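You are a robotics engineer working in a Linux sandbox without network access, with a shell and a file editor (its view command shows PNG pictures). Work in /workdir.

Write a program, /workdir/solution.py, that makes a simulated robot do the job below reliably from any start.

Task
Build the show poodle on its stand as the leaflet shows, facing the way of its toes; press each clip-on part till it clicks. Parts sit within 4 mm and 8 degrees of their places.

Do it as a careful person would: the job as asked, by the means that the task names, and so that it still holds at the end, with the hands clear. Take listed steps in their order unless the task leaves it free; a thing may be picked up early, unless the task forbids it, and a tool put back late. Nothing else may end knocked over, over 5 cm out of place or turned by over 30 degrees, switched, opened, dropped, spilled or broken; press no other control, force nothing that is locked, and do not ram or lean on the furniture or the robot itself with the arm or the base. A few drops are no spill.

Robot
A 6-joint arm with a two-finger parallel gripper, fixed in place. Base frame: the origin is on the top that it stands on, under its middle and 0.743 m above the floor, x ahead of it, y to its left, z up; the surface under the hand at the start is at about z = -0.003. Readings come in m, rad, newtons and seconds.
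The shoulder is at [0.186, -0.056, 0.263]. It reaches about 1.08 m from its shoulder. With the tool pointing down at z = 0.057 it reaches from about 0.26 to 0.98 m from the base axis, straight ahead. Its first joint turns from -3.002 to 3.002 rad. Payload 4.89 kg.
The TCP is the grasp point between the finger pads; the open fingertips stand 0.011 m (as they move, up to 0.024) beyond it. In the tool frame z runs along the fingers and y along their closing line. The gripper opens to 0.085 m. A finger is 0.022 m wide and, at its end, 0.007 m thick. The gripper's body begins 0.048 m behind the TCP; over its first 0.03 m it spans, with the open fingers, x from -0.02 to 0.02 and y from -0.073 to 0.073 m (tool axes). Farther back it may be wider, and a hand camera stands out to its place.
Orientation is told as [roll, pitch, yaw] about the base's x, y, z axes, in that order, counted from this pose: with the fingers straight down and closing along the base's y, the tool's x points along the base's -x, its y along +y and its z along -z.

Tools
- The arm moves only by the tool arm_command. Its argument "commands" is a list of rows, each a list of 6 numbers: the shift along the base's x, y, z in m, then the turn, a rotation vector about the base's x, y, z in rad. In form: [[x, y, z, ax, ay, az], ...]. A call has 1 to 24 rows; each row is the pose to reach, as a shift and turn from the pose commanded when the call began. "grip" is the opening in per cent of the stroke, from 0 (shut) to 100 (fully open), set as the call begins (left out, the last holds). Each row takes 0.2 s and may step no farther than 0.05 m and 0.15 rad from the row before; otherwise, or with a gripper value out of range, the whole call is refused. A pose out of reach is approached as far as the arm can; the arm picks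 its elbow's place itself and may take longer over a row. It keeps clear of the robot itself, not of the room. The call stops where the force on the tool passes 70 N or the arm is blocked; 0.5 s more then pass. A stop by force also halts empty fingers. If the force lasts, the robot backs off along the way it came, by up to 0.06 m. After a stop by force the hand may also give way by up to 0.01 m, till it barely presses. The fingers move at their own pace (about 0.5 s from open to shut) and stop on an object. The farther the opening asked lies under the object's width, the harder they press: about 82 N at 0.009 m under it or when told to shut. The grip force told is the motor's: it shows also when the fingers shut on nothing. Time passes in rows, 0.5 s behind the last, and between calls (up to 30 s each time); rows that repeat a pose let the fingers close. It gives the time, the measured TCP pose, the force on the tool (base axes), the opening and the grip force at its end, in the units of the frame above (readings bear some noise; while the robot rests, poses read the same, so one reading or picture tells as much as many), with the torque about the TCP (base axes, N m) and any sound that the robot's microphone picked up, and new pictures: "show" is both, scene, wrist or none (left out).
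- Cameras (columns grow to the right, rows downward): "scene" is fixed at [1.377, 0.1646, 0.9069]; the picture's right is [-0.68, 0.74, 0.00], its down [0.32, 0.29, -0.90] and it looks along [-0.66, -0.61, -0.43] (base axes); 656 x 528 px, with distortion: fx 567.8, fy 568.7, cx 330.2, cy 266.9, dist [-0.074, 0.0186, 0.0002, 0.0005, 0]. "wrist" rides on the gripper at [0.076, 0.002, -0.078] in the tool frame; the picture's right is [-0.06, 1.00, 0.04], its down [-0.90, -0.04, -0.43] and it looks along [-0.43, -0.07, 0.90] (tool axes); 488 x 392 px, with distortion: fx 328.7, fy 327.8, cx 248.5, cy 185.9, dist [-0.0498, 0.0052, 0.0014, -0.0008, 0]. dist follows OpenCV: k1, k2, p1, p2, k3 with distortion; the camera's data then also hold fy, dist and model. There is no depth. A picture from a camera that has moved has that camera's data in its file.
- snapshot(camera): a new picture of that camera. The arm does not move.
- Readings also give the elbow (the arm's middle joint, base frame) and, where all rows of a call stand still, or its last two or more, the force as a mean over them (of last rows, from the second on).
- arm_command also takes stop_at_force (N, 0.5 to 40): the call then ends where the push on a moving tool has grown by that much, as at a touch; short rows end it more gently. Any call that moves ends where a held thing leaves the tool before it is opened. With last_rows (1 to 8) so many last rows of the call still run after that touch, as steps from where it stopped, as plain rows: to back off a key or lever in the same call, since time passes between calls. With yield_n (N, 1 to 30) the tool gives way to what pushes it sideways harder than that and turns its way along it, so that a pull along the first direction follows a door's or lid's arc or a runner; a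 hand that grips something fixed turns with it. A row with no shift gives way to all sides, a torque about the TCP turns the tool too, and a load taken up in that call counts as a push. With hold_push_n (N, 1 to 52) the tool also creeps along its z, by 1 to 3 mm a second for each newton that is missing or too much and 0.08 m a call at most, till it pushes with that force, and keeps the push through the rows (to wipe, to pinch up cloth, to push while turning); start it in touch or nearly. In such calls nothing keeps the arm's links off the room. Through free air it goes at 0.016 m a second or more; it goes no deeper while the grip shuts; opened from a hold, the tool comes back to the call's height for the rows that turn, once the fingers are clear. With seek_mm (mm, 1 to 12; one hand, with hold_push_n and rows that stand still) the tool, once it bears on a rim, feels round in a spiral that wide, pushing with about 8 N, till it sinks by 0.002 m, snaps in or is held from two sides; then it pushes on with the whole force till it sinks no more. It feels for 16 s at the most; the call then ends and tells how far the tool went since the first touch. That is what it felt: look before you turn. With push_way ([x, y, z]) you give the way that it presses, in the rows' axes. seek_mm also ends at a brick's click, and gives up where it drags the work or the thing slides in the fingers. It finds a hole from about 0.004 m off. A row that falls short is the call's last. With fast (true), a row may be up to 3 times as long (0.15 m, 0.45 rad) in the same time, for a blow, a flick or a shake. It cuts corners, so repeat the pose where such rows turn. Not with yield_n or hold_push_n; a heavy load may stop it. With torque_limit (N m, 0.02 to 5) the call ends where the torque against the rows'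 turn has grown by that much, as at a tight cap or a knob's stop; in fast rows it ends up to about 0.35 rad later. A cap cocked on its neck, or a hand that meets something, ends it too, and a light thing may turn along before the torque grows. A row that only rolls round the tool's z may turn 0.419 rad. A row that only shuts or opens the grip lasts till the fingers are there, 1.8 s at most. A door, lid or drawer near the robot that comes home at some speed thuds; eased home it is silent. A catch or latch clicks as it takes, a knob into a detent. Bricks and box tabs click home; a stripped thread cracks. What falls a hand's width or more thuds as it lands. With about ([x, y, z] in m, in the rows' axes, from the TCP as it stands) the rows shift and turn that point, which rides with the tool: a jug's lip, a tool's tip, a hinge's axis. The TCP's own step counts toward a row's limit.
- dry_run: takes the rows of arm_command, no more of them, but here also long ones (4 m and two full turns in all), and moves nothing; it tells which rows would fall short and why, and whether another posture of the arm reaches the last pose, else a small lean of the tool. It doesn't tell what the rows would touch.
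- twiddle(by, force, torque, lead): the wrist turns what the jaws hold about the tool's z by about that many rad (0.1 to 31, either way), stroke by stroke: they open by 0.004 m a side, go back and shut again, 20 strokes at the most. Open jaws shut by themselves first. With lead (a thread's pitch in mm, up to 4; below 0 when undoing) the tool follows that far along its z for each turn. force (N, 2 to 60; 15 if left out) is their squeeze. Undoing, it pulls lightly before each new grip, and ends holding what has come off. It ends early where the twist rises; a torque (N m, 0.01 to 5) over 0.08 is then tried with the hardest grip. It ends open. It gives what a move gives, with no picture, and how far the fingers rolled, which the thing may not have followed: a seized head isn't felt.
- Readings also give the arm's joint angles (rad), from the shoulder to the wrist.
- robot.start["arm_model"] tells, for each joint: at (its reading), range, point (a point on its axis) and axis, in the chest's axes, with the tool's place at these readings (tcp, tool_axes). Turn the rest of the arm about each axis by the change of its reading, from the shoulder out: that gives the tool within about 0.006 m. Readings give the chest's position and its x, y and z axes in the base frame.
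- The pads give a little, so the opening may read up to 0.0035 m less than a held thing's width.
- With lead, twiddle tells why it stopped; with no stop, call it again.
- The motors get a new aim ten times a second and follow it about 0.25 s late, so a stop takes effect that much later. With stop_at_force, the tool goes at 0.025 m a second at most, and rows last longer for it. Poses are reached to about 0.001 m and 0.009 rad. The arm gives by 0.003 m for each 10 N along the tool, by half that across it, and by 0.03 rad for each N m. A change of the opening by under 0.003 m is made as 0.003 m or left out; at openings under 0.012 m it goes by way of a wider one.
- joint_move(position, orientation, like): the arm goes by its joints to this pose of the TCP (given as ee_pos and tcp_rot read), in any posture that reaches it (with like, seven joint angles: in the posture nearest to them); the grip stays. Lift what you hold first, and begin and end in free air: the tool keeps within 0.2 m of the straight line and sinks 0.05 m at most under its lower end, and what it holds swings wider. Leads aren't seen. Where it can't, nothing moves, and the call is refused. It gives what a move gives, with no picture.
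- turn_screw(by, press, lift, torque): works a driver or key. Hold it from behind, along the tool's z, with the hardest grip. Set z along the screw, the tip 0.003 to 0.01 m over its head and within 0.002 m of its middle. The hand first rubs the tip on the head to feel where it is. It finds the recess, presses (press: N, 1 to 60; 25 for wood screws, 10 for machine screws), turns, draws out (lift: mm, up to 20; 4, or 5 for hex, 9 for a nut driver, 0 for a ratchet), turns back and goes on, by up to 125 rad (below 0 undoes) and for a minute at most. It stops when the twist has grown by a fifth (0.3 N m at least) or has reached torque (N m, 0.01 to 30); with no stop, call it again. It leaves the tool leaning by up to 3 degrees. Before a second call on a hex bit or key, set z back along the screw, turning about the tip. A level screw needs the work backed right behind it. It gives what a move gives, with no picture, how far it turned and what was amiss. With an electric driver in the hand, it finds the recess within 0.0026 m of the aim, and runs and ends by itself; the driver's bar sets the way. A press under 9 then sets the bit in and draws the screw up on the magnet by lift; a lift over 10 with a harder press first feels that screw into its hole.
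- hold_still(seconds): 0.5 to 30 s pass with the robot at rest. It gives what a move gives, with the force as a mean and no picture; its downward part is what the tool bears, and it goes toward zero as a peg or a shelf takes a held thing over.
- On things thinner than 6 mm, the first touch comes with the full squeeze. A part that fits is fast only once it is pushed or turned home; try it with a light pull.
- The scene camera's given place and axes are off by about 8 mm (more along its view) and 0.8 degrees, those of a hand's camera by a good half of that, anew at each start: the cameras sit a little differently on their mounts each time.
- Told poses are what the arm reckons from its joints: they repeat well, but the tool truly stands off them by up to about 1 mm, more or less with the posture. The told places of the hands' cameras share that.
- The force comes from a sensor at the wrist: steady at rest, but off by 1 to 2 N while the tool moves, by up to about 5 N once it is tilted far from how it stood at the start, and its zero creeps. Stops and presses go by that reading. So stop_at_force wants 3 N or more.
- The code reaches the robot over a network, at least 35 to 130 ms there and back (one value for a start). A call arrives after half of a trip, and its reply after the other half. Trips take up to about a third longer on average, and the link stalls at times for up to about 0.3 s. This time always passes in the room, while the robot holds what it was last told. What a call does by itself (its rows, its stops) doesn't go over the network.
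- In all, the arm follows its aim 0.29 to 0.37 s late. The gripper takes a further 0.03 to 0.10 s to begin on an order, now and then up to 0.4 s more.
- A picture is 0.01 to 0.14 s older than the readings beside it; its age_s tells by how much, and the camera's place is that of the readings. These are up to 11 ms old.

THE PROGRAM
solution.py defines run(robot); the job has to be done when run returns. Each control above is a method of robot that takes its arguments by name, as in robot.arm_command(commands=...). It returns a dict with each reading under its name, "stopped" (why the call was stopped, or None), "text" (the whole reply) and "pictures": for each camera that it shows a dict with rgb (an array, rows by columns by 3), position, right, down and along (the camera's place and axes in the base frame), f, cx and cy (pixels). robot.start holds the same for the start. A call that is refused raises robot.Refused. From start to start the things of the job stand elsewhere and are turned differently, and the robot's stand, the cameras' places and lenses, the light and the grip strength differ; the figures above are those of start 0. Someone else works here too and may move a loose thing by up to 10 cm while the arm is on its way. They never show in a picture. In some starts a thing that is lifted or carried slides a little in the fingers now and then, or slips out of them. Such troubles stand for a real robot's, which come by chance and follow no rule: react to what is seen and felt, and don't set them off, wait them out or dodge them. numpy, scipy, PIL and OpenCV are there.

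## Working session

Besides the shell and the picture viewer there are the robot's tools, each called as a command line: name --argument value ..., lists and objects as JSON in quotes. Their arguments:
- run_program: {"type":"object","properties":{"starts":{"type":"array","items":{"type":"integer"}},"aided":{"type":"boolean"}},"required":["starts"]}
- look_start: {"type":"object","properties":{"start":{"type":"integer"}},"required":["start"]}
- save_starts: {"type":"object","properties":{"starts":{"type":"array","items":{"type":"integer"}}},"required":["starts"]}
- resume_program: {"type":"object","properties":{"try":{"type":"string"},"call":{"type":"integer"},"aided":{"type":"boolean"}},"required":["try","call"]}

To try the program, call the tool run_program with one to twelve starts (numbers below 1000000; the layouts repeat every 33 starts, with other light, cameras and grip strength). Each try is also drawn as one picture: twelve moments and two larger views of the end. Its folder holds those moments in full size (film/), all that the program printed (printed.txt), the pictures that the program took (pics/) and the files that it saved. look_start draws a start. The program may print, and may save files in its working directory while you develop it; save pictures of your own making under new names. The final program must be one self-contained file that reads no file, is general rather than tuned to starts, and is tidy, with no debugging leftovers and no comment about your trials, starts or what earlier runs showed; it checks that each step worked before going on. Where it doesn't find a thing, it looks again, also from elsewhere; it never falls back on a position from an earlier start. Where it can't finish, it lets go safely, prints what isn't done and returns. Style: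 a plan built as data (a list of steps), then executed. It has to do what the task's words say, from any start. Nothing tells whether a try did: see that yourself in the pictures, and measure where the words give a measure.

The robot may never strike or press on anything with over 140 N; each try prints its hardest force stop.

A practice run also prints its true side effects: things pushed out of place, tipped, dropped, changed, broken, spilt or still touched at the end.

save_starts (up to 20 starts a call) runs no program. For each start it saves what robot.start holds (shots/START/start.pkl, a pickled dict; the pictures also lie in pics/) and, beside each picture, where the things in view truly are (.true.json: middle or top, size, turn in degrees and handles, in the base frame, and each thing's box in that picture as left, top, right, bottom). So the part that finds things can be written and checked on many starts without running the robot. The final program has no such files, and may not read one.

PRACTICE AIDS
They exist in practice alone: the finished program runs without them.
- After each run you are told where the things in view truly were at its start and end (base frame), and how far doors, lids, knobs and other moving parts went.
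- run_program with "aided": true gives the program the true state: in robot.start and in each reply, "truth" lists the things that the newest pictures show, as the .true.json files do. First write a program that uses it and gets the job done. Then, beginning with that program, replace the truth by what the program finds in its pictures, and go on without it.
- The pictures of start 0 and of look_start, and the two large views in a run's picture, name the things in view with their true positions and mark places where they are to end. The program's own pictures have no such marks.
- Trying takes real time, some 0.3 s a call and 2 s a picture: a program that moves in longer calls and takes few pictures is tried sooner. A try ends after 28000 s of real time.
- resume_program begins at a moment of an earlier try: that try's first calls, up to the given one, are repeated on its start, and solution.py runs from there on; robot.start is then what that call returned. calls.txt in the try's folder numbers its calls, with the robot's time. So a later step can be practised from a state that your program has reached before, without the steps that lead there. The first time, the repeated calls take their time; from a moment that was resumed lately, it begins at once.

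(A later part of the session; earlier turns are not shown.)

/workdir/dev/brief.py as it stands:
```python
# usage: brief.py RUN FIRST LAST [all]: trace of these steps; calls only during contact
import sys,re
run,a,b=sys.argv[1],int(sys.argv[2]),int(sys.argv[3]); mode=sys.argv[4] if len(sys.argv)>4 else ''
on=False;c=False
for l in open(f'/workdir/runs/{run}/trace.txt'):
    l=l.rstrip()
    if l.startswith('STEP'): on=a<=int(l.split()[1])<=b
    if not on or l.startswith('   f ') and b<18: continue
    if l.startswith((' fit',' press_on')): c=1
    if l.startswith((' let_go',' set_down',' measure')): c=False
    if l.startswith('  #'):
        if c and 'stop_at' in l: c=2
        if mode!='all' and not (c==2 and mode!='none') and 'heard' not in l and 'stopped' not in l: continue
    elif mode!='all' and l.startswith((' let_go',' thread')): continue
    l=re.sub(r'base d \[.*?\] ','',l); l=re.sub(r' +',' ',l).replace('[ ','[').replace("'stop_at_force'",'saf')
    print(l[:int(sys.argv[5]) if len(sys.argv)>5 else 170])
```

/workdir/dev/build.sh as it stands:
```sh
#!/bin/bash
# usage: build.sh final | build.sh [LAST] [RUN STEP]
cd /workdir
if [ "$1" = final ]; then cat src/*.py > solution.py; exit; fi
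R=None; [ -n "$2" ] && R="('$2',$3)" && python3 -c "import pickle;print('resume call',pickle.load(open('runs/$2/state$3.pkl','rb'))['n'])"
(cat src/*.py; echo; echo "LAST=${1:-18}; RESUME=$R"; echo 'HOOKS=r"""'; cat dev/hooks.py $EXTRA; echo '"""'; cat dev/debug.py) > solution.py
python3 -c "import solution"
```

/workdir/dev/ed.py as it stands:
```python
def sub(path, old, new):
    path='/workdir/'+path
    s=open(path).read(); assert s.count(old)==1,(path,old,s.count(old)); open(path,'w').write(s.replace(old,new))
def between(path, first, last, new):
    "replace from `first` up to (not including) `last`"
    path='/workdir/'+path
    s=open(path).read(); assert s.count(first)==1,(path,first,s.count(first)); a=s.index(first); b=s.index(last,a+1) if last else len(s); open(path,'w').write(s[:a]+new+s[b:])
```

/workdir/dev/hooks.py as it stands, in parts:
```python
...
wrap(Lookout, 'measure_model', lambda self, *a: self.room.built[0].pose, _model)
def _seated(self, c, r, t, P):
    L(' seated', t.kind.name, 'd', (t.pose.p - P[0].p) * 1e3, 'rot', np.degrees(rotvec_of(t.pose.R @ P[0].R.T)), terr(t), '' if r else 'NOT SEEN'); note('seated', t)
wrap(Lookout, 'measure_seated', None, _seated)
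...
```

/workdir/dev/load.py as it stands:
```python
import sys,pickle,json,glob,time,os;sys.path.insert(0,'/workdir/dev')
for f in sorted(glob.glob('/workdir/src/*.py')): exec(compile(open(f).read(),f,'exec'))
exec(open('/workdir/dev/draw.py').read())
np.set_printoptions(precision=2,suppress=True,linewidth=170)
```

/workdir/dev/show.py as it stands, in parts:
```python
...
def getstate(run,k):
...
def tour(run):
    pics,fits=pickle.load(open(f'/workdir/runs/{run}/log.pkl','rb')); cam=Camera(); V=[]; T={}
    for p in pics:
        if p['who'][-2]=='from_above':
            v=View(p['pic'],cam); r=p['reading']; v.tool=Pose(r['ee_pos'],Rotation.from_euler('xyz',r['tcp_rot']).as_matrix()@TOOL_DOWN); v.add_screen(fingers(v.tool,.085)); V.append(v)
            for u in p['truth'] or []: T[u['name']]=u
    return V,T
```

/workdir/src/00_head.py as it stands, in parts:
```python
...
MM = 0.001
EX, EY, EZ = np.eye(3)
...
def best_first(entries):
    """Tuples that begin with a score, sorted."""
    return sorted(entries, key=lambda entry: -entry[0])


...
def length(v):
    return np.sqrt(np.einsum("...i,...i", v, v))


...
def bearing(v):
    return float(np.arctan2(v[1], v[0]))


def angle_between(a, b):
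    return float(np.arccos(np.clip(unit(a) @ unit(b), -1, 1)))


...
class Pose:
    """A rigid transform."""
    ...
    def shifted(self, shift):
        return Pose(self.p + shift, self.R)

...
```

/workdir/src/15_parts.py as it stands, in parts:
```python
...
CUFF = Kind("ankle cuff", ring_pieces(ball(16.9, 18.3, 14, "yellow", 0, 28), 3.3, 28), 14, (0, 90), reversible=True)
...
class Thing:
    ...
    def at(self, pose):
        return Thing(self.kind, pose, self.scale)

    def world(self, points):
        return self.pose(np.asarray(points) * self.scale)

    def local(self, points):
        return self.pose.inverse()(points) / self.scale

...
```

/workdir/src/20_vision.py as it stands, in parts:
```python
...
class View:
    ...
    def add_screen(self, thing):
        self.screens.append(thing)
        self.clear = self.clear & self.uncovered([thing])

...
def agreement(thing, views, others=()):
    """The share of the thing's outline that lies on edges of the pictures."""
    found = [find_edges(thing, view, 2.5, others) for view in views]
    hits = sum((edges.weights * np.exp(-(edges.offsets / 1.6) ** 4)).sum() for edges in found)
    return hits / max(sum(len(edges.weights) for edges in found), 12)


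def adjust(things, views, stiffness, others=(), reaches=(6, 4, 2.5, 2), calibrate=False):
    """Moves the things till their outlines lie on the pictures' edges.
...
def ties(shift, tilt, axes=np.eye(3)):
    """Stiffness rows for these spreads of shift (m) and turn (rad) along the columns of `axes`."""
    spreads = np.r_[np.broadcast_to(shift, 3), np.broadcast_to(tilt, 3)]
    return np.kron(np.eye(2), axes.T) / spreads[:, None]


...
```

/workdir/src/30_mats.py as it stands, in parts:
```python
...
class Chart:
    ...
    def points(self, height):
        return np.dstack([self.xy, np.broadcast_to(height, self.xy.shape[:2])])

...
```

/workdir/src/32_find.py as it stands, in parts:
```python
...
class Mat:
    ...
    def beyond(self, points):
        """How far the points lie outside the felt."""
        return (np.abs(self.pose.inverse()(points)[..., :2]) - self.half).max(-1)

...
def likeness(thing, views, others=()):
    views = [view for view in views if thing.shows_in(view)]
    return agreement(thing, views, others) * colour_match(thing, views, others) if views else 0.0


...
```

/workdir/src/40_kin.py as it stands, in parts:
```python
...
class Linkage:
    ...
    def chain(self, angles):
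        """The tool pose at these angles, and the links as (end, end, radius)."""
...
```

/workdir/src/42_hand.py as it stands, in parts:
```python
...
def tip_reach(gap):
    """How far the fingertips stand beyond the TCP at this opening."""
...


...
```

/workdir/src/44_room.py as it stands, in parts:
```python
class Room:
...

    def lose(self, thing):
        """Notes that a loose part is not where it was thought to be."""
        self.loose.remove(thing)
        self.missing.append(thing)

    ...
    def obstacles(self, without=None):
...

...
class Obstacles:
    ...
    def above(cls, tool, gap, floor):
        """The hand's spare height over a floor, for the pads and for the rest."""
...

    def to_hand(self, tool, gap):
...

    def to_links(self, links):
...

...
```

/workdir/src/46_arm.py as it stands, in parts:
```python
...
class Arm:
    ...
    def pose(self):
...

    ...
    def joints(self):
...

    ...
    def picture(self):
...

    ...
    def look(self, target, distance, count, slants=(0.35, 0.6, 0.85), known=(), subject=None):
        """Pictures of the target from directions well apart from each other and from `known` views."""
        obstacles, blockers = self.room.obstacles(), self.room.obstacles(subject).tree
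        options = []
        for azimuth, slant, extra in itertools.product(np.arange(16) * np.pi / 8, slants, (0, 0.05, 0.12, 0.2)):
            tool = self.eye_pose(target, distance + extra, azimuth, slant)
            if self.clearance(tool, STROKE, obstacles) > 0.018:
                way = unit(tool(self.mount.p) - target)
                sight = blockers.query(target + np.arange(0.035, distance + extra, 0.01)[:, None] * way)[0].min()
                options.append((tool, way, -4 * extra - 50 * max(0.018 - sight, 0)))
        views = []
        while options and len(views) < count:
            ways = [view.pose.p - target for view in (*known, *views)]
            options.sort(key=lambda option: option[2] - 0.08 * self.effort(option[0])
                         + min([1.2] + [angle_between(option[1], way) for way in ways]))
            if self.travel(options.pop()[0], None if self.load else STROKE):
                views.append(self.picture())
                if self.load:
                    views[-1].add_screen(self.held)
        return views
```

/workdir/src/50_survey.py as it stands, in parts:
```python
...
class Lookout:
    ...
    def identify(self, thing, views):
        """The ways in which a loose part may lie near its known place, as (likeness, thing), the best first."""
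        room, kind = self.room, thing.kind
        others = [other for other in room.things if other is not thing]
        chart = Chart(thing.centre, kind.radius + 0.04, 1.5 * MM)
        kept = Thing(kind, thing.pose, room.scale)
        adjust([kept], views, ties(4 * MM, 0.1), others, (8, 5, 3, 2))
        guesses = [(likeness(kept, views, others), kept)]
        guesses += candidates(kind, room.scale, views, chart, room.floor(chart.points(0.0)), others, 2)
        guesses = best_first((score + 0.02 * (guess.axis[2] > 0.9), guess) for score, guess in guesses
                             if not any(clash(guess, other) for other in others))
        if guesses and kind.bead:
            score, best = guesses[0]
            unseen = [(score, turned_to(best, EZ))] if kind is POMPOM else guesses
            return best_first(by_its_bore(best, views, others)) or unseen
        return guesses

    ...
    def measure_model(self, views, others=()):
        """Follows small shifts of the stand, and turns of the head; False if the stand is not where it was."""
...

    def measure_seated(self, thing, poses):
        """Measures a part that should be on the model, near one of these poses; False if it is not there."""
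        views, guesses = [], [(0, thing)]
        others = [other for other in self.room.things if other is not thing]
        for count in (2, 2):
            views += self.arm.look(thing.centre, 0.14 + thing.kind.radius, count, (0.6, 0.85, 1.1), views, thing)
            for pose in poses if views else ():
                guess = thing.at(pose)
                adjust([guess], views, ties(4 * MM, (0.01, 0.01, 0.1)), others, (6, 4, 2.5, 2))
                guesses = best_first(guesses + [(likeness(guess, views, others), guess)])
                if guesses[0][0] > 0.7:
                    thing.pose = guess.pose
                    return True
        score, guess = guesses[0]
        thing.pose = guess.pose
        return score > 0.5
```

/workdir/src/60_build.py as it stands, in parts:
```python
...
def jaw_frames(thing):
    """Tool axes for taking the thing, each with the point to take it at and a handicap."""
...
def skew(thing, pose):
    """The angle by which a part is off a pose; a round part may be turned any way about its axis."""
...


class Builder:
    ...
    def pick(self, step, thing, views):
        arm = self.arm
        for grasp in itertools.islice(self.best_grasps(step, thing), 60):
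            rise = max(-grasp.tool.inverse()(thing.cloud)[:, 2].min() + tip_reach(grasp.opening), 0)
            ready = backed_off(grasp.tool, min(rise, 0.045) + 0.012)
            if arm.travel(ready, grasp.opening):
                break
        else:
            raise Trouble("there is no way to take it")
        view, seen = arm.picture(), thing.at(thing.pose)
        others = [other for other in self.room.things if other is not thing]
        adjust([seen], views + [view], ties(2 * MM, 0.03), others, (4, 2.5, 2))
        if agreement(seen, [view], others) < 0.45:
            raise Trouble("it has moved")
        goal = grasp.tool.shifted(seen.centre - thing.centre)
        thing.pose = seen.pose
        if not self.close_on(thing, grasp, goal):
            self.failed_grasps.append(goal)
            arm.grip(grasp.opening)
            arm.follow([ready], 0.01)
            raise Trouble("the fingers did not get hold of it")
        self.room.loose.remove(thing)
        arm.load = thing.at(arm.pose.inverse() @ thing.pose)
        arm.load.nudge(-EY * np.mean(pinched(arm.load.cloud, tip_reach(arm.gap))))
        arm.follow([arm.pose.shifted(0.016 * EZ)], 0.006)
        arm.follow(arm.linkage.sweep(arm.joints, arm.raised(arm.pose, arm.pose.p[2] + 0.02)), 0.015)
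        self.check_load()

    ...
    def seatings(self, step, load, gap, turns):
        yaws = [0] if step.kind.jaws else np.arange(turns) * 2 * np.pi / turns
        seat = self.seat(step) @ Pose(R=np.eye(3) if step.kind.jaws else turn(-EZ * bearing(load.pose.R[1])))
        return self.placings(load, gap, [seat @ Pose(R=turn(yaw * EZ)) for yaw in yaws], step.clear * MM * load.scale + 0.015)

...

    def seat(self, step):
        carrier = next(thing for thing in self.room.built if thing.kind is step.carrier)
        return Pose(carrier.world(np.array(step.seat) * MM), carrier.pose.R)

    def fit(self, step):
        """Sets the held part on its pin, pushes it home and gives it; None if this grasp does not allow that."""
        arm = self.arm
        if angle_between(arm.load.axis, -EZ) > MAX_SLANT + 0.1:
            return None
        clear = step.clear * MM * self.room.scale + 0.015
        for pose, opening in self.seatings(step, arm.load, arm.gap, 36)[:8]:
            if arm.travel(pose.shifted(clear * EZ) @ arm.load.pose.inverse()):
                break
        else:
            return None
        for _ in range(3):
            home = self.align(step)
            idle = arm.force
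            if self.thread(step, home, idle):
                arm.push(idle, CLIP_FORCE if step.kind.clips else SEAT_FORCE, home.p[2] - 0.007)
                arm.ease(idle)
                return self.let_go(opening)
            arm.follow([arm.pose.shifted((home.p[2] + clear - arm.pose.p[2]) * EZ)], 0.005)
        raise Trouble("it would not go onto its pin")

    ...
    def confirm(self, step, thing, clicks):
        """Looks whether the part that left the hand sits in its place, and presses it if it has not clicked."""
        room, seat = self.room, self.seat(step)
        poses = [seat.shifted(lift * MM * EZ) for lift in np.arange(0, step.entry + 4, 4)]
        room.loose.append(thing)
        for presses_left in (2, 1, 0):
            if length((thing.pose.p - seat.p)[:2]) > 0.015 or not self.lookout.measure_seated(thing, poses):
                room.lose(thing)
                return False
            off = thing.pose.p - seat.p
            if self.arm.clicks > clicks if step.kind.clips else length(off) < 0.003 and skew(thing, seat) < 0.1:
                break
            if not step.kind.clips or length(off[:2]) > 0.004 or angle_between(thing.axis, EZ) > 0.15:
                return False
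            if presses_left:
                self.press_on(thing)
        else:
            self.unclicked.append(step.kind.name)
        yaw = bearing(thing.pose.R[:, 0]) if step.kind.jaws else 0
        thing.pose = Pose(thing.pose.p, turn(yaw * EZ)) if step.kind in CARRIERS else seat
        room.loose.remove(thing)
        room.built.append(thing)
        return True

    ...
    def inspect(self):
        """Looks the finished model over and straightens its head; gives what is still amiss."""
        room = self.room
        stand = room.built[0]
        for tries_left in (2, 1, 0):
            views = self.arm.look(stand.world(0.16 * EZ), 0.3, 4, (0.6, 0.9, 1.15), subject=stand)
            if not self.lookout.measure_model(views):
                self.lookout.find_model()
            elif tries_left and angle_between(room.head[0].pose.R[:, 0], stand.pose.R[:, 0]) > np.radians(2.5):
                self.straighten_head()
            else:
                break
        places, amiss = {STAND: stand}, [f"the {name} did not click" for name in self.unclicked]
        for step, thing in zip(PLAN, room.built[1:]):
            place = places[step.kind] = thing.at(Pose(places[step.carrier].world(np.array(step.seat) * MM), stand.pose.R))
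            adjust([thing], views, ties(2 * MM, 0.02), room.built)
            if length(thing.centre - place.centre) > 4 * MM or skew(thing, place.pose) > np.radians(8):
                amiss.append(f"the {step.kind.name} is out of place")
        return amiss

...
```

```bash
cd /workdir && dev/build.sh && python3 dev/show.py 019_start1 /tmp/a.png 1188r 1191r && python3 dev/show.py 019_start4 /tmp/b.png 1410r 1413r && python3 -c "
import cv2,numpy as np
a=np.vstack([cv2.imread('/tmp/a.png'),cv2.imread('/tmp/b.png')]);cv2.imwrite('/tmp/c.png',cv2.resize(a,None,fx=.75,fy=.75))"
```

```text
(no output)
```

View /tmp/c.png

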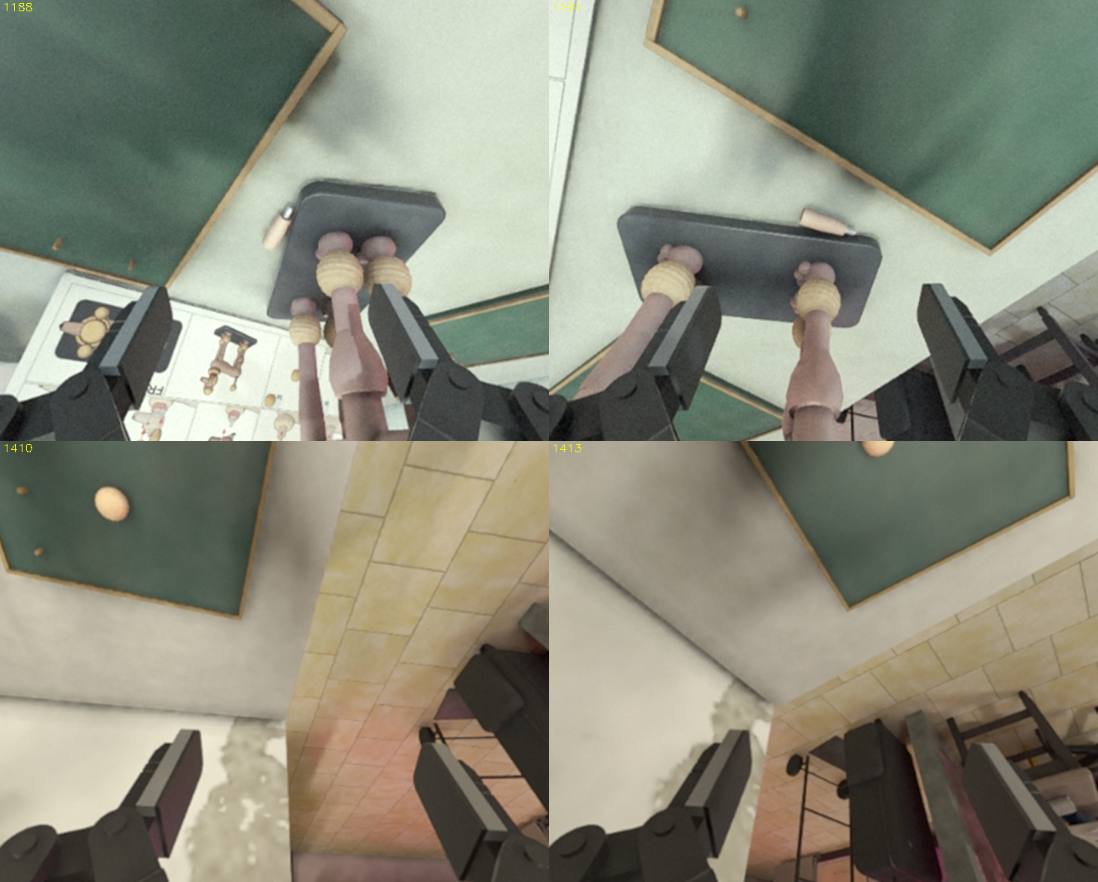

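```bash
cd /workdir && cat > /tmp/e3.py <<'EOF'
exec(open('/workdir/dev/ed.py').read())
B='src/60_build.py'; S='src/50_survey.py'; R='src/44_room.py'
between(B,'''    def seat(self, step):''','''    def fit(''','')
s=open('/workdir/'+B).read().replace('self.seat(step)','self.room.seat(step)'); open('/workdir/'+B,'w').write(s)
sub(R,'''    def lose(self, thing):''','''    def besides(self, thing):
        return [other for other in self.things if other is not thing]

    def seat(self, step):
        """Where the step's part belongs."""
        carrier = next(thing for thing in self.built if thing.kind is step.carrier)
        return Pose(carrier.world(np.array(step.seat) * MM), carrier.pose.R)

    def lose(self, thing):''')
sub(B,'''        view, seen = arm.picture(), thing.at(thing.pose)
        others = [other for other in self.room.things if other is not thing]
''','''        view, seen, others = arm.picture(), thing.at(thing.pose), self.room.besides(thing)
''')
sub(S,'''        room, kind = self.room, thing.kind
        others = [other for other in room.things if other is not thing]
''','''        room, kind, others = self.room, thing.kind, self.room.besides(thing)
''')
between(S,'''    def measure_seated''',None,'''    def measure_seated(self, thing, step):
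        """Measures a part that should be on the step's pin; False if it is not there."""
        views, guesses, others = [], [(0, thing)], self.room.besides(thing)
        for count in (2, 2):
            views += self.arm.look(thing.centre, 0.14 + thing.kind.radius, count, (0.6, 0.85, 1.1), views, thing)
            self.measure_model(views, [thing])
            for lift in np.arange(0, step.entry + 4, 4):
                guess = thing.at(self.room.seat(step).shifted(lift * MM * EZ))
                adjust([guess], views, ties(4 * MM, (0.01, 0.01, 0.1)), others, (6, 4, 2.5, 2))
                guesses = best_first(guesses + [(likeness(guess, views, others), guess)])
                if guesses[0][0] > 0.7:
                    thing.pose = guess.pose
                    return True
        score, guess = guesses[0]
        thing.pose = guess.pose
        return score > 0.5


''')
sub('src/46_arm.py','''                    views[-1].add_screen(self.held)
        return views''','''                    views[-1].add_screen(self.held)
        return views or [self.picture()]''')
between(B,'''        room, seat = self.room, self.room.seat(step)''','''            if self.arm.clicks > clicks if''','''        room = self.room
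        room.loose.append(thing)
        for presses_left in (2, 1, 0):
            if length((thing.pose.p - room.seat(step).p)[:2]) > 0.015 or not self.lookout.measure_seated(thing, step):
                room.lose(thing)
                return False
            seat = room.seat(step)
            off = thing.pose.p - seat.p
''')
sub(B,'''            if length(thing.centre - place.centre) > 4 * MM or skew(thing, place.pose) > np.radians(8):
''','''            gain = agreement(thing, views, room.built) - agreement(place, views, room.besides(thing))
            if gain > 0.2 and (length(thing.centre - place.centre) > 4 * MM or skew(thing, place.pose) > np.radians(8)):
''')
sub('dev/hooks.py','''def _seated(self, c, r, t, P):
''','''def _seated(self, c, r, t, step):
    P = [self.room.seat(step)]
''')
EOF
python3 /tmp/e3.py; dev/build.sh; python3 dev/brief.py 019_start4 13 13 none 200 | head -40; cat src/40_kin.py
```

```text
STEP 13 ear call 842 t 1286 cpu 128
 measure ear [338.8 -59.9 7.8] moved [0.7 0. 0.7] tilt 84 err [-0.2 0.1 0.8] truetilt 85 like 0.99 views 2
 grasp w38.6 o54.6 m-10.9 tilt6 slant90 2
 gap 35.8/20 True
 load d [-0.3 0.1 0.1] rot [-0.1 0.2 0.2] slant 89.9 agree 0.99 err [0.4 0.2 0.8] truetilt 85
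 fit
 set_down
 load d [-0.2 -0.1 0.2] rot [-0.1 -0.4 0.1] slant 90.0 agree 0.98 err [0. -0.7 0.4] truetilt 88
 #866 t1323 7 [0.6 0.1 -5.5] {saf: 3} -> [453.6 -94.2 33.3] F [0.6, -0.6, -0.1] gap 35.8/20 {'stopped': 'row 7:force'}
 measure ear [457.5 -91.4 15.2] moved [-2.6 2. -0.4] tilt 99 err [-0.5 -0.4 1.2] truetilt 100 like 1.00 views 2
 grasp w24.2 o40.2 m-2.1 tilt60 slant40 1
 gap 21.8/16 True
 load d [-0.2 -0. -0.4] rot [0.1 0.6 -0. ] slant 40.4 agree 0.99 err [0.3 0.1 0.7] truetilt 99
 fit
 set_down
 load d [-0.7 0.1 0.2] rot [0. 0.2 -0. ] slant 40.6 agree 0.95 err [0. -0.2 0.5] truetilt 1
 home [459.5 -63.7 37.5]
 #893 t1369 7 [-0.5 0.6 -5.7] {saf: 3} -> [459.4 -63.5 37.9] F [-0.4, 0.2, -1.2] gap 21.8/16 {'stopped': 'row 7:force'}
 measure ear [469.6 -74.3 23.3] moved [-0.2 -0.3 0. ] tilt 0 err [-0.4 -0.3 1.3] truetilt 0 like 1.00 views 2
 grasp w24.3 o40.3 m8.0 tilt0 slant0 0
 gap 21.8/18 True
 load d [0.9 0. -0.2] rot [0.2 -1.3 -0. ] slant 2.0 agree 1.00 err [-0.1 0.5 1.2] truetilt 0
 fit
 load d [-0. 0. 0.] rot [0. -0. 0.] slant 2.0 agree 0.01 err [-12.1 -0.4 -33.5] truetilt 156
 model d [-0.1 -0.1 -0. ] yaw 0.03 agree 0.86 True err [-0.4 0.2 2.3] truetilt 0 headyaw 92.1 [92.0]
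 home [454.1 -302.3 255.5]
 load d [0. -0. 0.] rot [-0. -0. 0.] slant 2.0 agree 0.05 err [-12.1 -0.3 -32.7] truetilt 155
 model d [-0.1 -0. -0. ] yaw -0.03 agree 0.85 True err [-0.5 0.2 2.3] truetilt 0 headyaw 92.1 [92.0]
 home [454.1 -302.3 255.5]
 #924 t1413 5 [0. 0. -10.2] {saf: 12} -> [453.6 -302.5 259.5] F [0.1, 0.8, 1.6] gap 14.7/0 {'stopped': 'stopped in row 5: the held thing left the tool; the commanded pose is now the measured one'}
 TROUBLE the ear slipped out of the fingers
 #925 t1415 3 [0. 0. 0.] {'grip': 52.6} -> [454. -302.5 258.5] F [0.7, -0.5, -0.7] gap 44.5/0 {'heard': 'thud'}
 seated ear d [0.8 -0.1 19.2] rot [0. -0. -2.] err [-7. -94.3 246.4] truetilt 100 NOT SEEN
 SEARCH ear [460. -302.3 260.4] 1
 measure ear [370.5 -211.9 7.3] moved [-2.8 -4.4 -7.1] tilt 86 err [-0.5 -0.9 0.3] truetilt 85 like 0.98 views 2
 grasp w24.2 o30.2 m-26.7 tilt23 slant106 2
 #960 t1468 8 [-8.4 -5.4 -24.6] {saf: 6} -> [384.6 -200.2 36.9] F [0.4, -1.4, 1.9] gap 30.4/0 {'stopped': 'row 6:force'}
 #961 t1470 4 [-3.6 -0.8 -10.5] {saf: 6} -> [384.8 -199.5 36.3] F [0.8, -0.7, 0.4] gap 30.7/1 {'stopped': 'row 3:force'}
 #962 t1471 4 [-3.8 -1.5 -9.9] {saf: 6} -> [384.8 -199.5 36.1] F [0.9, -1.1, 0.3] gap 30.7/0 {'stopped': 'row 3:force'}
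 gap 30.7/0 False
# ----------------------------------------------------------------------------------- the arm

class Linkage:
    """The arm's geometry, in the posture with the elbow up and the wrist outward."""

    UPPER, FORE, SIDE, WRIST, TOOL = 0.425, 0.392, 0.134, 0.100, 0.242

    def __init__(self, start):
        model = start["arm_model"]
        self.base = np.add(start["chest position"], model["point"][0])
        self.limits = np.delete(np.array(model["range"], float), 2, 0)
        self.limits[2, 0] = 0.19
        self.limits[4] = 0.24, np.pi - 0.24

    def joints(self, pose, margin=0.06):
        """The joint angles that give this tool pose and stay `margin` within their limits, or None."""
        x, _, z = pose.R.T
        centre = pose.p - self.TOOL * z - self.base
        if length(centre[:2]) < self.SIDE + 0.02:
            return None
        pan = bearing(centre) - np.arcsin(self.SIDE / length(centre[:2]))
        out, side = heading(pan), heading(pan + np.pi / 2)
        pitch = np.arctan2(z @ out, z[2]) % (2 * np.pi) - np.pi / 2
        link = np.sin(pitch) * out + np.cos(pitch) * EZ
        far, high = (centre - self.WRIST * link) @ out, centre[2] - self.WRIST * link[2]
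        cosine = (far ** 2 + high ** 2 - self.UPPER ** 2 - self.FORE ** 2) / (2 * self.UPPER * self.FORE)
        if abs(cosine) >= 1:
            return None
        elbow = np.arccos(cosine)
        lift = np.arctan2(far, high) - np.arctan2(self.FORE * np.sin(elbow), self.UPPER + self.FORE * cosine)
        angles = np.array([pan, lift, elbow, lift + elbow + np.pi / 2 - pitch, np.arccos(np.clip(z @ side, -1, 1)),
                           np.arctan2(pose.R[:, 1] @ link, -x @ link)])
        return angles if np.minimum(angles - self.limits[:, 0], self.limits[:, 1] - angles).min() > margin else None

    def chain(self, angles):
        """The tool pose at these angles, and the links as (end, end, radius)."""
        pan, lift, elbow, bend, cant, roll = angles
        out, side = heading(pan), heading(pan + np.pi / 2)
        upper, fore, link, drop = (np.sin(a) * out + np.cos(a) * EZ for a in
                                   (lift, lift + elbow, lift + elbow + np.pi / 2 - bend, lift + elbow + np.pi - bend))
        knee = self.base + self.UPPER * upper
        wrist = knee + self.FORE * fore
        centre = wrist + self.SIDE * side + self.WRIST * link
        z = np.sin(cant) * drop + np.cos(cant) * side
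        x = -np.cos(roll) * link - np.sin(roll) * np.cross(z, link)
        links = [(self.base + 0.138 * side, knee + 0.138 * side, 0.062), (knee + 0.138 * side, knee, 0.062),
                 (knee, wrist, 0.048), (wrist - 0.02 * side, wrist + self.SIDE * side, 0.048),
                 (centre - 0.125 * link, centre, 0.048), (centre - 0.025 * z, centre + 0.11 * z, 0.048)]
        return Pose(centre + self.TOOL * z, np.c_[x, np.cross(z, x), z]), links

    def sweep(self, first, last):
        """Tool poses from one set of joint angles to another."""
        count = int(np.ceil(max(np.abs((last - first) * [22, 20, 14, 8, 8, 7.5]).max(), 1)))
        return [self.chain(first + (last - first) * (k + 1) / count)[0] for k in range(count)]


def rows_through(start, poses, step, spin=0.14):
    """Poses from `start` through `poses`, at most `step` and `spin` apart."""
    path = []
    for pose in poses:
        count = int(np.ceil(max(length(pose.p - start.p) / step, length(rotvec_of(pose.R @ start.R.T)) / spin, 1)))
        path += [start.towards(pose, (k + 1) / count) for k in range(count)]
        start = pose
    return path


def as_commands(start, poses):
    """Rows for these poses; their turns count on past half a circle."""
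    rows, before = [], np.zeros(3)
    for pose in poses:
        short = rotvec_of(pose.R @ start.R.T)
        before = min(short, short - 2 * np.pi * unit(short), key=lambda rotvec: length(rotvec - before))
        rows.append(np.r_[pose.p - start.p, before].tolist())
    return rows
```

```bash
cd /workdir && for f in runs/01[6-9]*/trace.txt; do awk -v f=$f '/^STEP/{s=$2" "$3} /^ grasp/{g=$0; m=substr($4,2)+0} /^  gap/{ if (m<-11 || $3=="False") print substr(f,6,12), s, g, $0}' $f; done | cut -c1-130
```

```text
018_start1/t 7 foreleg  grasp w70.3 o85.0 m-11.5 tilt16 slant90 2   gap 69.5/70 True
018_start4/t 3 ankle  grasp w34.1 o50.1 m-15.9 tilt29 slant45 1   gap 29.1/13 True
018_start7/t 6 foreleg  grasp w22.6 o32.6 m-12.0 tilt11 slant87 2   gap 22.1/44 True
019_start1/t 16 tail  grasp w13.0 o29.0 m-11.4 tilt20 slant107 2   gap 12.7/77 True
019_start1/t 16 tail  grasp w43.8 o49.8 m-18.9 tilt20 slant92 2   gap 34.0/7 False
019_start28/ 10 mane  grasp w59.3 o75.3 m6.4 tilt0 slant0 0   gap 48.0/0 False
019_start29/ 3 ankle  grasp w33.8 o49.8 m-34.5 tilt46 slant45 1   gap 28.3/58 True
019_start29/ 7 foreleg  grasp w22.0 o32.0 m-10.6 tilt17 slant75 1   gap 31.9/0 False
019_start29/ 7 foreleg  grasp w22.0 o28.0 m-11.3 tilt17 slant75 1   gap 28.3/0 False
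019_start29/ 7 foreleg  grasp w21.3 o37.3 m-17.3 tilt12 slant75 1   gap 21.6/91 True
019_start29/ 16 tail  grasp w13.1 o29.1 m-13.3 tilt25 slant67 1   gap 11.5/79 True
019_start3/t 5 hind  grasp w34.0 o44.0 m-11.5 tilt23 slant102 2   gap 33.1/35 True
019_start3/t 7 foreleg  grasp w21.5 o37.5 m-12.5 tilt25 slant113 2   gap 19.6/35 True
019_start4/t 13 ear  grasp w24.2 o30.2 m-26.7 tilt23 slant106 2   gap 30.7/0 False
019_start4/t 14 ear  grasp w24.2 o40.2 m-29.6 tilt23 slant106 2   gap 40.3/0 False
019_start4/t 14 ear  grasp w24.1 o30.1 m-36.4 tilt45 slant131 2   gap 30.7/0 False
019_start4/t 14 ear  grasp w24.3 o34.3 m-37.0 tilt33 slant116 2   gap 33.9/0 False
019_start4/t 14 ear  grasp w24.3 o30.3 m-35.8 tilt26 slant97 2   gap 30.4/0 False
019_start4/t 14 ear  grasp w37.8 o53.8 m-18.2 tilt32 slant90 2   gap 54.1/0 False
019_start4/t 14 ear  grasp w38.6 o54.6 m-20.4 tilt21 slant90 2   gap 31.7/4 False
```

```bash
cd /workdir && python3 dev/brief.py 019_start28 10 10 all 170 | head -24;  python3 dev/brief.py 019_start29 3 3 none 170 | head -12; python3 dev/brief.py 019_start29 7 7 none 170 | head -30
```

```text
STEP 10 mane ring call 578 t 842 cpu 106
 #580 t848 21 [97.9 343. -175.1] {'grip': 100.0} -> [586.1 39.8 83.9] F [0.4, -0.5, 0.9] gap 85.2/0
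 #581 t848 1 [0. 0. 0.] {'grip': 100.0} -> [586.2 39.8 84.2] F [0.8, -0.2, 1.0] gap 85.2/0
 #582 pic look
 #584 t853 18 [-34. 0.5 -0.4] {'grip': 100.0} -> [551.9 40.6 83.7] F [-0.5, -1.0, -0.3] gap 85.2/0
 #585 pic look
 measure mane ring [568.8 28.4 19. ] moved [-0.2 -0.2 0.1] tilt 0 err [-0.2 -0.6 1. ] truetilt 0 like 0.98 views 2
 #587 t858 7 [17. -12.2 -26.8] {'grip': 88.6} -> [569. 28.1 56.9] F [0.0, -0.2, 0.1] gap 75.3/0
 #588 pic pick
 grasp w59.3 o75.3 m6.4 tilt0 slant0 0
 #589 t860 7 [-0.1 0.4 -20.1] {saf: 6} -> [568.9 27.9 36.7] F [-0.1, -0.1, 0.1] gap 75.3/0
 #590 t862 3 [0. 0. 0.] {'grip': 56.8} -> [569. 28. 37.2] F [0.3, 0.0, -0.1] gap 48.0/0
 gap 48.0/0 False
 #591 t864 3 [0. 0. 0.] {'grip': 88.6} -> [568.9 28. 37. ] F [0.0, -0.1, 0.0] gap 75.9/0
 #592 t865 3 [-0. 0.4 19.9] -> [568.7 28.3 57.2] F [0.0, -0.1, -0.3] gap 75.9/0
 TROUBLE the fingers did not get hold of it
 #594 t867 4 [-4.5 2. 29.7] {'grip': 100.0} -> [564.7 30.1 86.7] F [0.0, -0.2, -0.1] gap 85.2/0
 #595 pic look
 #597 t871 19 [-7.4 -18.4 -2.8] {'grip': 100.0} -> [557.2 12. 83.8] F [0.7, 0.7, -0.9] gap 85.2/0
 #598 pic look
 measure mane ring [569. 28.4 18.9] moved [0. -0.1 -0. ] tilt 0 err [-0. -0.6 0.9] truetilt 0 like 0.96 views 2
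 #600 t876 7 [11.8 16.6 -27. ] {'grip': 88.9} -> [569. 28.9 56.4] F [0.0, -0.5, 0.0] gap 75.9/0
 #601 pic pick
 grasp w59.6 o75.6 m6.4 tilt0 slant0 0
STEP 3 ankle cuff call 173 t 281 cpu 57
 measure ankle cuff [796.8 684.6 6. ] moved [-0.4 0. -0.4] tilt 1 err [0.8 -0.4 -0. ] truetilt 0 like 0.87 views 2
 GRASPS 0
 TROUBLE there is no way to take it
 measure ankle cuff [796.9 684.7 5.9] moved [0.1 0.1 -0.1] tilt 1 err [0.9 -0.3 -0.1] truetilt 0 like 0.90 views 2
 GRASPS 0
 TROUBLE there is no way to take it
 measure ankle cuff [797.2 684.9 5.7] moved [0.4 0.2 -0.3] tilt 1 err [1.2 -0.1 -0.3] truetilt 0 like 0.89 views 2
 GRASPS 0
 TROUBLE there is no way to take it
 measure ankle cuff [796.8 684.7 5.9] moved [-0.4 -0.1 0.2] tilt 0 err [0.8 -0.3 -0.1] truetilt 0 like 0.88 views 2
 GRASPS 0
STEP 7 foreleg call 487 t 724 cpu 101
 measure foreleg [769.2 424.7 1.9] moved [-0.2 0.1 -0.1] tilt 87 err [0.2 -0.3 -0.1] truetilt 87 like 1.00 views 2
 grasp w22.0 o32.0 m-10.6 tilt17 slant75 1
 #497 t742 8 [3.4 -6.8 -26. ] {saf: 6} -> [753.7 436.1 27.6] F [0.4, 0.3, 0.9] gap 31.9/0 {'stopped': 'row 8:force'}
 #498 t743 2 [0.5 -1.2 -3.1] {saf: 6} -> [753.8 435.9 27.5] F [-0.1, 0.3, 0.6] gap 31.9/0 {'stopped': 'row 2:force'}
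 #499 t744 2 [0.4 -1. -3. ] {saf: 6} -> [754. 435.9 27.6] F [0.1, 0.2, 0.5] gap 31.9/0 {'stopped': 'row 2:force'}
 gap 31.9/0 False
 TROUBLE the fingers did not get hold of it
 measure foreleg [769.3 424.9 1.8] moved [0. 0.1 0.1] tilt 87 err [0.3 -0.1 -0.2] truetilt 87 like 1.00 views 2
 grasp w22.0 o28.0 m-11.3 tilt17 slant75 1
 #511 t763 8 [3.3 -6.8 -23.6] {saf: 6} -> [747.9 439.6 31.8] F [-0.8, 0.5, -0.1] gap 28.3/0 {'stopped': 'row 8:force'}
 #512 t764 3 [0.7 -2.5 -7.1] {saf: 6} -> [748.2 438. 27.3] F [-0.6, 0.0, 0.2] gap 28.3/0 {'stopped': 'row 3:force'}
 #513 t766 2 [0.4 -0.9 -2.6] {saf: 6} -> [748.2 437.9 27.2] F [-0.3, 0.5, 0.5] gap 28.3/0 {'stopped': 'row 2:force'}
 gap 28.3/0 False
 TROUBLE the fingers did not get hold of it
 measure foreleg [769. 424.9 2. ] moved [-0.4 -0.1 0.4] tilt 87 err [-0. -0.1 -0. ] truetilt 87 like 1.00 views 2
 grasp w21.3 o37.3 m-17.3 tilt12 slant75 1
 gap 21.6/91 True
 load d [-0.3 0.5 0.9] rot [-0.2 -1.1 -0.8] slant 76.0 agree 0.93 err [0.7 -0.2 -1.3] truetilt 87
 fit
 set_down
 load d [-0.6 0.5 0.1] rot [-0.1 0.4 -0.2] slant 75.6 agree 0.90 err [-0.9 0.2 -1.3] truetilt 1
 home [187.3 573.8 51.9]
 measure foreleg [171. 557.7 37.3] moved [1.1 -0.1 1. ] tilt 0 err [0. -0.3 0.3] truetilt 0 like 0.99 views 2
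 grasp w21.8 o37.8 m7.9 tilt0 slant0 0
 gap 21.6/74 True
 load d [-0. -0.1 0.2] rot [0.5 0.4 0. ] slant 0.8 agree 0.90 err [-0. 0. 0.2] truetilt 1
 fit
 load d [-1. 0.4 0.4] rot [-0. 0.3 -0. ] slant 1.1 agree 0.88 err [1.1 -0. -1.1] truetilt 1
 model d [0. 0.2 0. ] yaw -0.02 agree 0.91 True err [0.6 0.1 1.7] truetilt 0
```

```bash
cd /workdir && python3 dev/brief.py 019_start28 10 10 all 150 | sed -n 25,34p; grep -h -A3 "^ grasp w5[3-9]\|^ grasp w6[0-3]" runs/01[6-9]*/trace.txt | grep "  gap\| grasp"| cut -c1-60; grep "s ankle" runs/019_start29/trace.txt; python3 dev/brief.py 019_start29 3 3 none 170 | sed -n 13,40p
```

```text
 #602 t878 6 [-0. -0.3 -19.6] {saf: 6} -> [569. 29. 37.1] F [-0.1, -0.4, 0.2] gap 75.9/0
 #603 t880 3 [0. 0. 0.] {'grip': 57.1} -> [569. 29.3 38.8] F [-1.2, -0.2, 5.8] gap 50.1/15
 gap 50.1/15 True
 #604 t881 4 [0. 0. 16.] -> [568.4 28.4 53. ] F [0.2, -0.3, -0.6] gap 49.5/14
 #605 t882 3 [-0. 0. 20.] -> [568.6 28.3 73. ] F [-0.1, -0.3, -0.9] gap 49.5/14
 #606 pic pick
 load d [-0.9 0.1 0.2] rot [-0. -0.5 0. ] slant 0.6 agree 0.96 err [0.8 0.5 -0. ] truetilt 0
 fit
 #608 t887 21 [-73. -270.5 249.9] -> [495.6 -242.1 322.4] F [-0.3, -0.2, -0.4] gap 49.5/13
 #609 t889 5 [-37.1 -52.9 -35. ] -> [458.4 -295.3 288.2] F [0.0, 0.2, 0.1] gap 49.2/10
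 grasp w53.9 o63.9 m7.6 tilt0 slant0 0
  gap 45.2/10 True
 grasp w54.5 o70.5 m5.4 tilt1 slant0 0
  gap 46.4/18 True
 grasp w53.5 o69.5 m4.1 tilt25 slant29 0
  gap 53.3/59 True
 grasp w61.1 o77.1 m7.9 tilt0 slant0 0
  gap 52.5/11 True
 grasp w59.8 o75.8 m7.9 tilt0 slant0 0
  gap 51.6/15 True
 grasp w54.5 o70.5 m6.3 tilt1 slant0 0
  gap 46.0/20 True
 grasp w59.3 o75.3 m6.4 tilt0 slant0 0
  gap 48.0/0 False
 grasp w59.6 o75.6 m6.4 tilt0 slant0 0
  gap 50.1/15 True
 grasp w58.5 o74.5 m7.9 tilt0 slant0 0
  gap 49.6/13 True
 grasp w59.5 o75.5 m7.7 tilt0 slant0 0
  gap 52.0/14 True
 grasp w58.5 o74.5 m7.9 tilt0 slant0 0
  gap 50.6/6 True
 grasp w60.2 o76.2 m7.9 tilt0 slant0 0
  gap 51.2/12 True
   s ankle cuff [ 76.3 408.2  14.4] tilt 1 err [0.3 0.2 0.4] truetilt 0
   s ankle cuff [707.6 617.3  14.5] tilt 1 err [0.6 0.3 0.5] truetilt 0
   s ankle cuff [797.2 684.6   6.3] tilt 1 err [ 1.2 -0.4  0.3] truetilt 0
   s ankle cuff [710.  704.1  14.2] tilt 0 err [1.  0.1 0.2] truetilt 0
 TROUBLE there is no way to take it
 measure ankle cuff [796.8 684.8 5.9] moved [0. 0.1 0. ] tilt 0 err [0.8 -0.2 -0.1] truetilt 0 like 0.87 views 2
 GRASPS 0
 TROUBLE there is no way to take it
 measure ankle cuff [796.8 684.6 6.1] moved [-0.1 -0.2 0.1] tilt 1 err [0.8 -0.4 0.1] truetilt 0 like 0.89 views 2
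 GRASPS 0
 TROUBLE there is no way to take it
 measure ankle cuff [797.1 684.9 5.9] moved [0.3 0.3 -0.2] tilt 1 err [1.1 -0.1 -0.1] truetilt 0 like 0.88 views 2
 GRASPS 0
 TROUBLE there is no way to take it
 measure ankle cuff [796.3 684.4 6.4] moved [-0.7 -0.6 0.5] tilt 0 err [0.3 -0.6 0.4] truetilt 0 like 0.86 views 2
 GRASPS 0
 TROUBLE there is no way to take it
 measure ankle cuff [796.8 684.7 6.1] moved [0.5 0.3 -0.3] tilt 1 err [0.8 -0.3 0.1] truetilt 0 like 0.89 views 2
 GRASPS 0
 TROUBLE there is no way to take it
 measure ankle cuff [797. 684.7 5.8] moved [0.2 0. -0.3] tilt 1 err [1. -0.3 -0.2] truetilt 0 like 0.89 views 2
 GRASPS 1
 grasp w33.8 o49.8 m-34.5 tilt46 slant45 1
 gap 28.3/58 True
 load d [0.3 0. -0.1] rot [0.1 -0.3 -0.1] slant 45.8 agree 0.95 err [0.2 -0.4 -0.6] truetilt 0
 fit
 set_down
 load d [0.2 0.2 -0.2] rot [0.1 0.1 -0.1] slant 45.6 agree 0.99 err [0.3 -0.1 0.8] truetilt 1
 home [555.2 544. 29.6]
 #247 t358 7 [-0.2 0.2 -5.3] {saf: 3} -> [554.7 544.1 30. ] F [0.0, 2.3, 0.0] gap 27.9/58 {'stopped': 'row 7:force'}
 measure ankle cuff [569.9 539. 14.2] moved [0.3 0.8 -0.4] tilt 1 err [-0.1 -0. 0.2] truetilt 0 like 0.79 views 2
 grasp w34.0 o50.0 m7.9 tilt1 slant0 0
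```

```bash
cd /workdir && cat > /tmp/t1.py <<'EOF'
__name__='x'; exec(open('/workdir/dev/show.py').read())
b=getstate('019_start29',3); arm=b.arm; room=b.room
t=[t for t in room.loose if t.kind is CUFF][0]
print(t.centre, arm.linkage.base, length((t.centre-arm.linkage.base)[:2]), [m.beyond(t.centre) for m in room.mats], room.bench)
for o in room.loose: 
    if length(o.centre-t.centre)<.15: print(o.kind.name,(o.centre-t.centre)*1e3)
ob=room.obstacles(t)
for R,p,h in jaw_frames(t):
    tool=Pose(p+R[:,2]*(.006-tip_reach(.034)),R)
    j=arm.linkage.joints(tool,-.05)
    if j is not None:
        print('%.0f'%np.degrees(angle_between(R[:,2],-EZ)), j.round(2).tolist(), np.array([ob.to_hand(tool,.04),*ob.above(tool,.04,ob.floor),ob.to_links(arm.linkage.chain(j)[1])])*1e3)
print(arm.linkage.limits)
EOF
python3 /tmp/t1.py
```

```text
[0.8  0.68 0.01] [ 0.06 -0.    0.26] 1.006262186082739 [np.float64(0.575563096093626), np.float64(0.04772920721924767)] -0.008116243269133842
ankle cuff [0. 0. 0.]
46 [0.44, 1.53, 0.37, 2.27, 0.84, 2.07] [  3.35   1.99   9.92 -55.8 ]
61 [0.4, 1.63, 0.35, 2.51, 0.6, 2.16] [ -4.43   1.38   0.53 -69.48]
32 [0.69, 1.51, 0.33, 2.33, 1.87, 0.54] [ 12.64   3.45  14.01 -11.33]
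46 [0.73, 1.51, 0.5, 2.71, 2.01, 0.49] [ 7.61  2.19 -9.72 -5.78]
61 [0.76, 1.64, 0.41, 3.01, 2.15, 0.38] [ -0.74   1.6  -44.85 -42.66]
26 [0.65, 1.48, 0.37, 2.29, 1.7, 0.28] [ 12.9    4.33  15.63 -16.01]
32 [0.66, 1.43, 0.53, 2.5, 1.73, 0.28] [ 10.18   3.6   14.18 -11.42]
46 [0.68, 1.44, 0.69, 2.9, 1.81, 0.24] [ 3.99  2.35 -9.93 -8.41]
61 [0.69, 1.54, 0.67, 3.25, 1.88, 0.18] [ -2.72   1.77 -45.04 -37.64]
21 [0.62, 1.52, 0.24, 2.13, 1.58, 0.02] [ 11.19   5.19  17.02 -36.67]
26 [0.62, 1.44, 0.46, 2.36, 1.58, 0.02] [ 10.55   4.51  15.84 -18.3 ]
32 [0.62, 1.4, 0.61, 2.57, 1.58, 0.01] [  9.54   3.78  14.38 -15.51]
46 [0.62, 1.4, 0.78, 2.99, 1.58, 0.01] [  0.51   2.52  -9.89 -15.48]
61 [0.62, 1.49, 0.78, 3.35, 1.59, 0.01] [-10.54   1.95 -44.99 -39.58]
21 [0.59, 1.51, 0.26, 2.13, 1.48, -0.26] [  6.81   5.06  16.86 -39.47]
26 [0.58, 1.43, 0.48, 2.35, 1.45, -0.25] [  6.24   4.37  15.68 -22.88]
32 [0.58, 1.39, 0.63, 2.56, 1.42, -0.25] [  5.37   3.64  14.22 -20.93]
46 [0.56, 1.39, 0.8, 2.97, 1.36, -0.22] [ -1.38   2.39  -9.94 -23.51]
61 [0.54, 1.48, 0.81, 3.34, 1.3, -0.16] [ -9.64   1.81 -45.05 -55.32]
21 [0.57, 1.56, 0.14, 2.03, 1.39, -0.53] [  4.72   4.91  16.68 -61.86]
26 [0.56, 1.45, 0.41, 2.27, 1.34, -0.52] [  4.59   4.22  15.5  -28.98]
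32 [0.54, 1.4, 0.57, 2.47, 1.28, -0.51] [  4.59   3.48  14.05 -27.62]
46 [0.51, 1.4, 0.75, 2.86, 1.15, -0.46] [-10.67   2.22  -9.8  -45.86]
61 [0.48, 1.5, 0.74, 3.22, 1.02, -0.36] [-18.59   1.64 -44.91 -52.31]
26 [0.53, 1.53, 0.23, 2.08, 1.24, -0.8] [  5.65   4.1   15.37 -53.01]
32 [0.51, 1.46, 0.43, 2.28, 1.16, -0.8] [  5.4    3.36  13.92 -35.96]
46 [0.47, 1.44, 0.63, 2.64, 0.97, -0.75] [-11.7    2.09  -9.42 -55.82]
61 [0.43, 1.55, 0.6, 2.96, 0.78, -0.61] [-31.33   1.5  -44.56 -59.67]
46 [0.44, 1.53, 0.37, 2.27, 0.84, -1.08] [  3.35   1.99  -0.54 -55.8 ]
61 [0.4, 1.63, 0.35, 2.51, 0.6, -0.98] [ -2.92   1.38 -35.71 -69.48]
32 [0.69, 1.51, 0.33, 2.33, 1.87, -2.6] [ 14.4    3.45  14.01 -11.33]
46 [0.73, 1.51, 0.5, 2.71, 2.01, -2.65] [ 8.12  2.19 10.59 -5.78]
61 [0.76, 1.64, 0.41, 3.01, 2.15, -2.76] [ -2.07   1.6   -0.05 -42.66]
26 [0.65, 1.48, 0.37, 2.29, 1.7, -2.86] [ 12.9    4.33  15.63 -16.01]
32 [0.66, 1.43, 0.53, 2.5, 1.73, -2.87] [ 10.18   3.6   14.18 -11.42]
46 [0.68, 1.44, 0.69, 2.9, 1.81, -2.9] [ 3.99  2.35 10.76 -8.41]
61 [0.69, 1.54, 0.67, 3.25, 1.88, -2.96] [ -2.72   1.77  -0.11 -37.64]
21 [0.59, 1.51, 0.26, 2.13, 1.48, 2.89] [  6.81   5.06  16.86 -39.47]
26 [0.58, 1.43, 0.48, 2.35, 1.45, 2.89] [  6.24   4.37  15.68 -22.88]
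32 [0.58, 1.39, 0.63, 2.56, 1.42, 2.9] [  5.37   3.64  14.22 -20.93]
46 [0.56, 1.39, 0.8, 2.97, 1.36, 2.93] [  3.57   2.39  10.29 -23.51]
61 [0.54, 1.48, 0.81, 3.34, 1.3, 2.98] [ -3.32   1.81  -0.1  -55.32]
21 [0.57, 1.56, 0.14, 2.03, 1.39, 2.61] [  4.72   4.91  16.68 -61.86]
26 [0.56, 1.45, 0.41, 2.27, 1.34, 2.62] [  4.59   4.22  15.5  -28.98]
32 [0.54, 1.4, 0.57, 2.47, 1.28, 2.63] [  4.59   3.48  14.05 -27.62]
46 [0.51, 1.4, 0.75, 2.86, 1.15, 2.68] [  3.45   2.22  10.07 -45.86]
61 [0.48, 1.5, 0.74, 3.22, 1.02, 2.78] [ -4.75   1.64  -0.08 -52.31]
26 [0.53, 1.53, 0.23, 2.08, 1.24, 2.34] [  5.65   4.1   15.37 -53.01]
32 [0.51, 1.46, 0.43, 2.28, 1.16, 2.34] [  5.4    3.36  13.92 -35.96]
46 [0.47, 1.44, 0.63, 2.64, 0.97, 2.4] [  3.32   2.09   9.95 -55.82]
61 [0.43, 1.55, 0.6, 2.96, 0.78, 2.53] [ -4.66   1.5    0.13 -59.67]
[[-2.97  2.97]
 [-1.66  1.95]
 [ 0.19  2.86]
 [-1.15  4.76]
 [ 0.24  2.9 ]
 [-3.05  3.05]]
```

```bash
cd /workdir && cat > /tmp/t1.py <<'EOF'
__name__='x'; exec(open('/workdir/dev/show.py').read())
b=getstate('019_start29',3); arm=b.arm; room=b.room
t=[t for t in room.loose if t.kind is CUFF][0]
ob=room.obstacles(t)
for j in ([0.66, 1.43, 0.53, 2.5, 1.73, 0.28],[0.73, 1.51, 0.5, 2.71, 2.01, -2.65]):
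  for a,c,r in arm.linkage.chain(np.array(j))[1]:
    P=np.linspace(a,c,10); d,i=ob.tree.query(P); k=d.argmin(); print((P[k]*1e3).round(),(ob.points[i[k]]*1e3).round(),round((d[k]-r-.012)*1e3), (room.leaflet.local(ob.points[i[k]])*1e3).round())
print(room.leaflet.pose.p, room.leaflet.kind.points.max(0), np.degrees(bearing(room.leaflet.pose.R[:,0])))
V,T=tour('019_start29'); print([u for n,u in T.items() if 'leaf' in n])
EOF
python3 /tmp/t1.py
```

```text
[ 86. 195. 283.] [136. 163. 260.] -11 [220. 151. 268.]
[392. 258. 323.] [397. 215. 260.] 2 [-45. 151. 268.]
[392. 258. 323.] [397. 215. 260.] 16 [-45. 151. 268.]
[597. 586. 174.] [564. 646.  73.] 62 [-292. -241.   81.]
[580. 573. 161.] [564. 646.  73.] 56 [-292. -241.   81.]
[719. 659. 132.] [751. 662.   4.] 72 [-480. -219.   12.]
[108. 228. 274.] [134. 172. 245.] -5 [220. 142. 253.]
[376. 283. 289.] [386. 216. 255.] 2 [-35. 148. 263.]
[376. 283. 289.] [386. 216. 255.] 16 [-35. 148. 263.]
[551. 619. 122.] [564. 646.  73.] -2 [-292. -241.   81.]
[545. 613. 115.] [564. 646.  73.] -3 [-292. -241.   81.]
[666. 676. 131.] [585. 670.  51.] 53 [-318. -260.   59.]
[ 0.32  0.35 -0.01] [0.22 0.2  0.27] -168.85051693420422
[]
```

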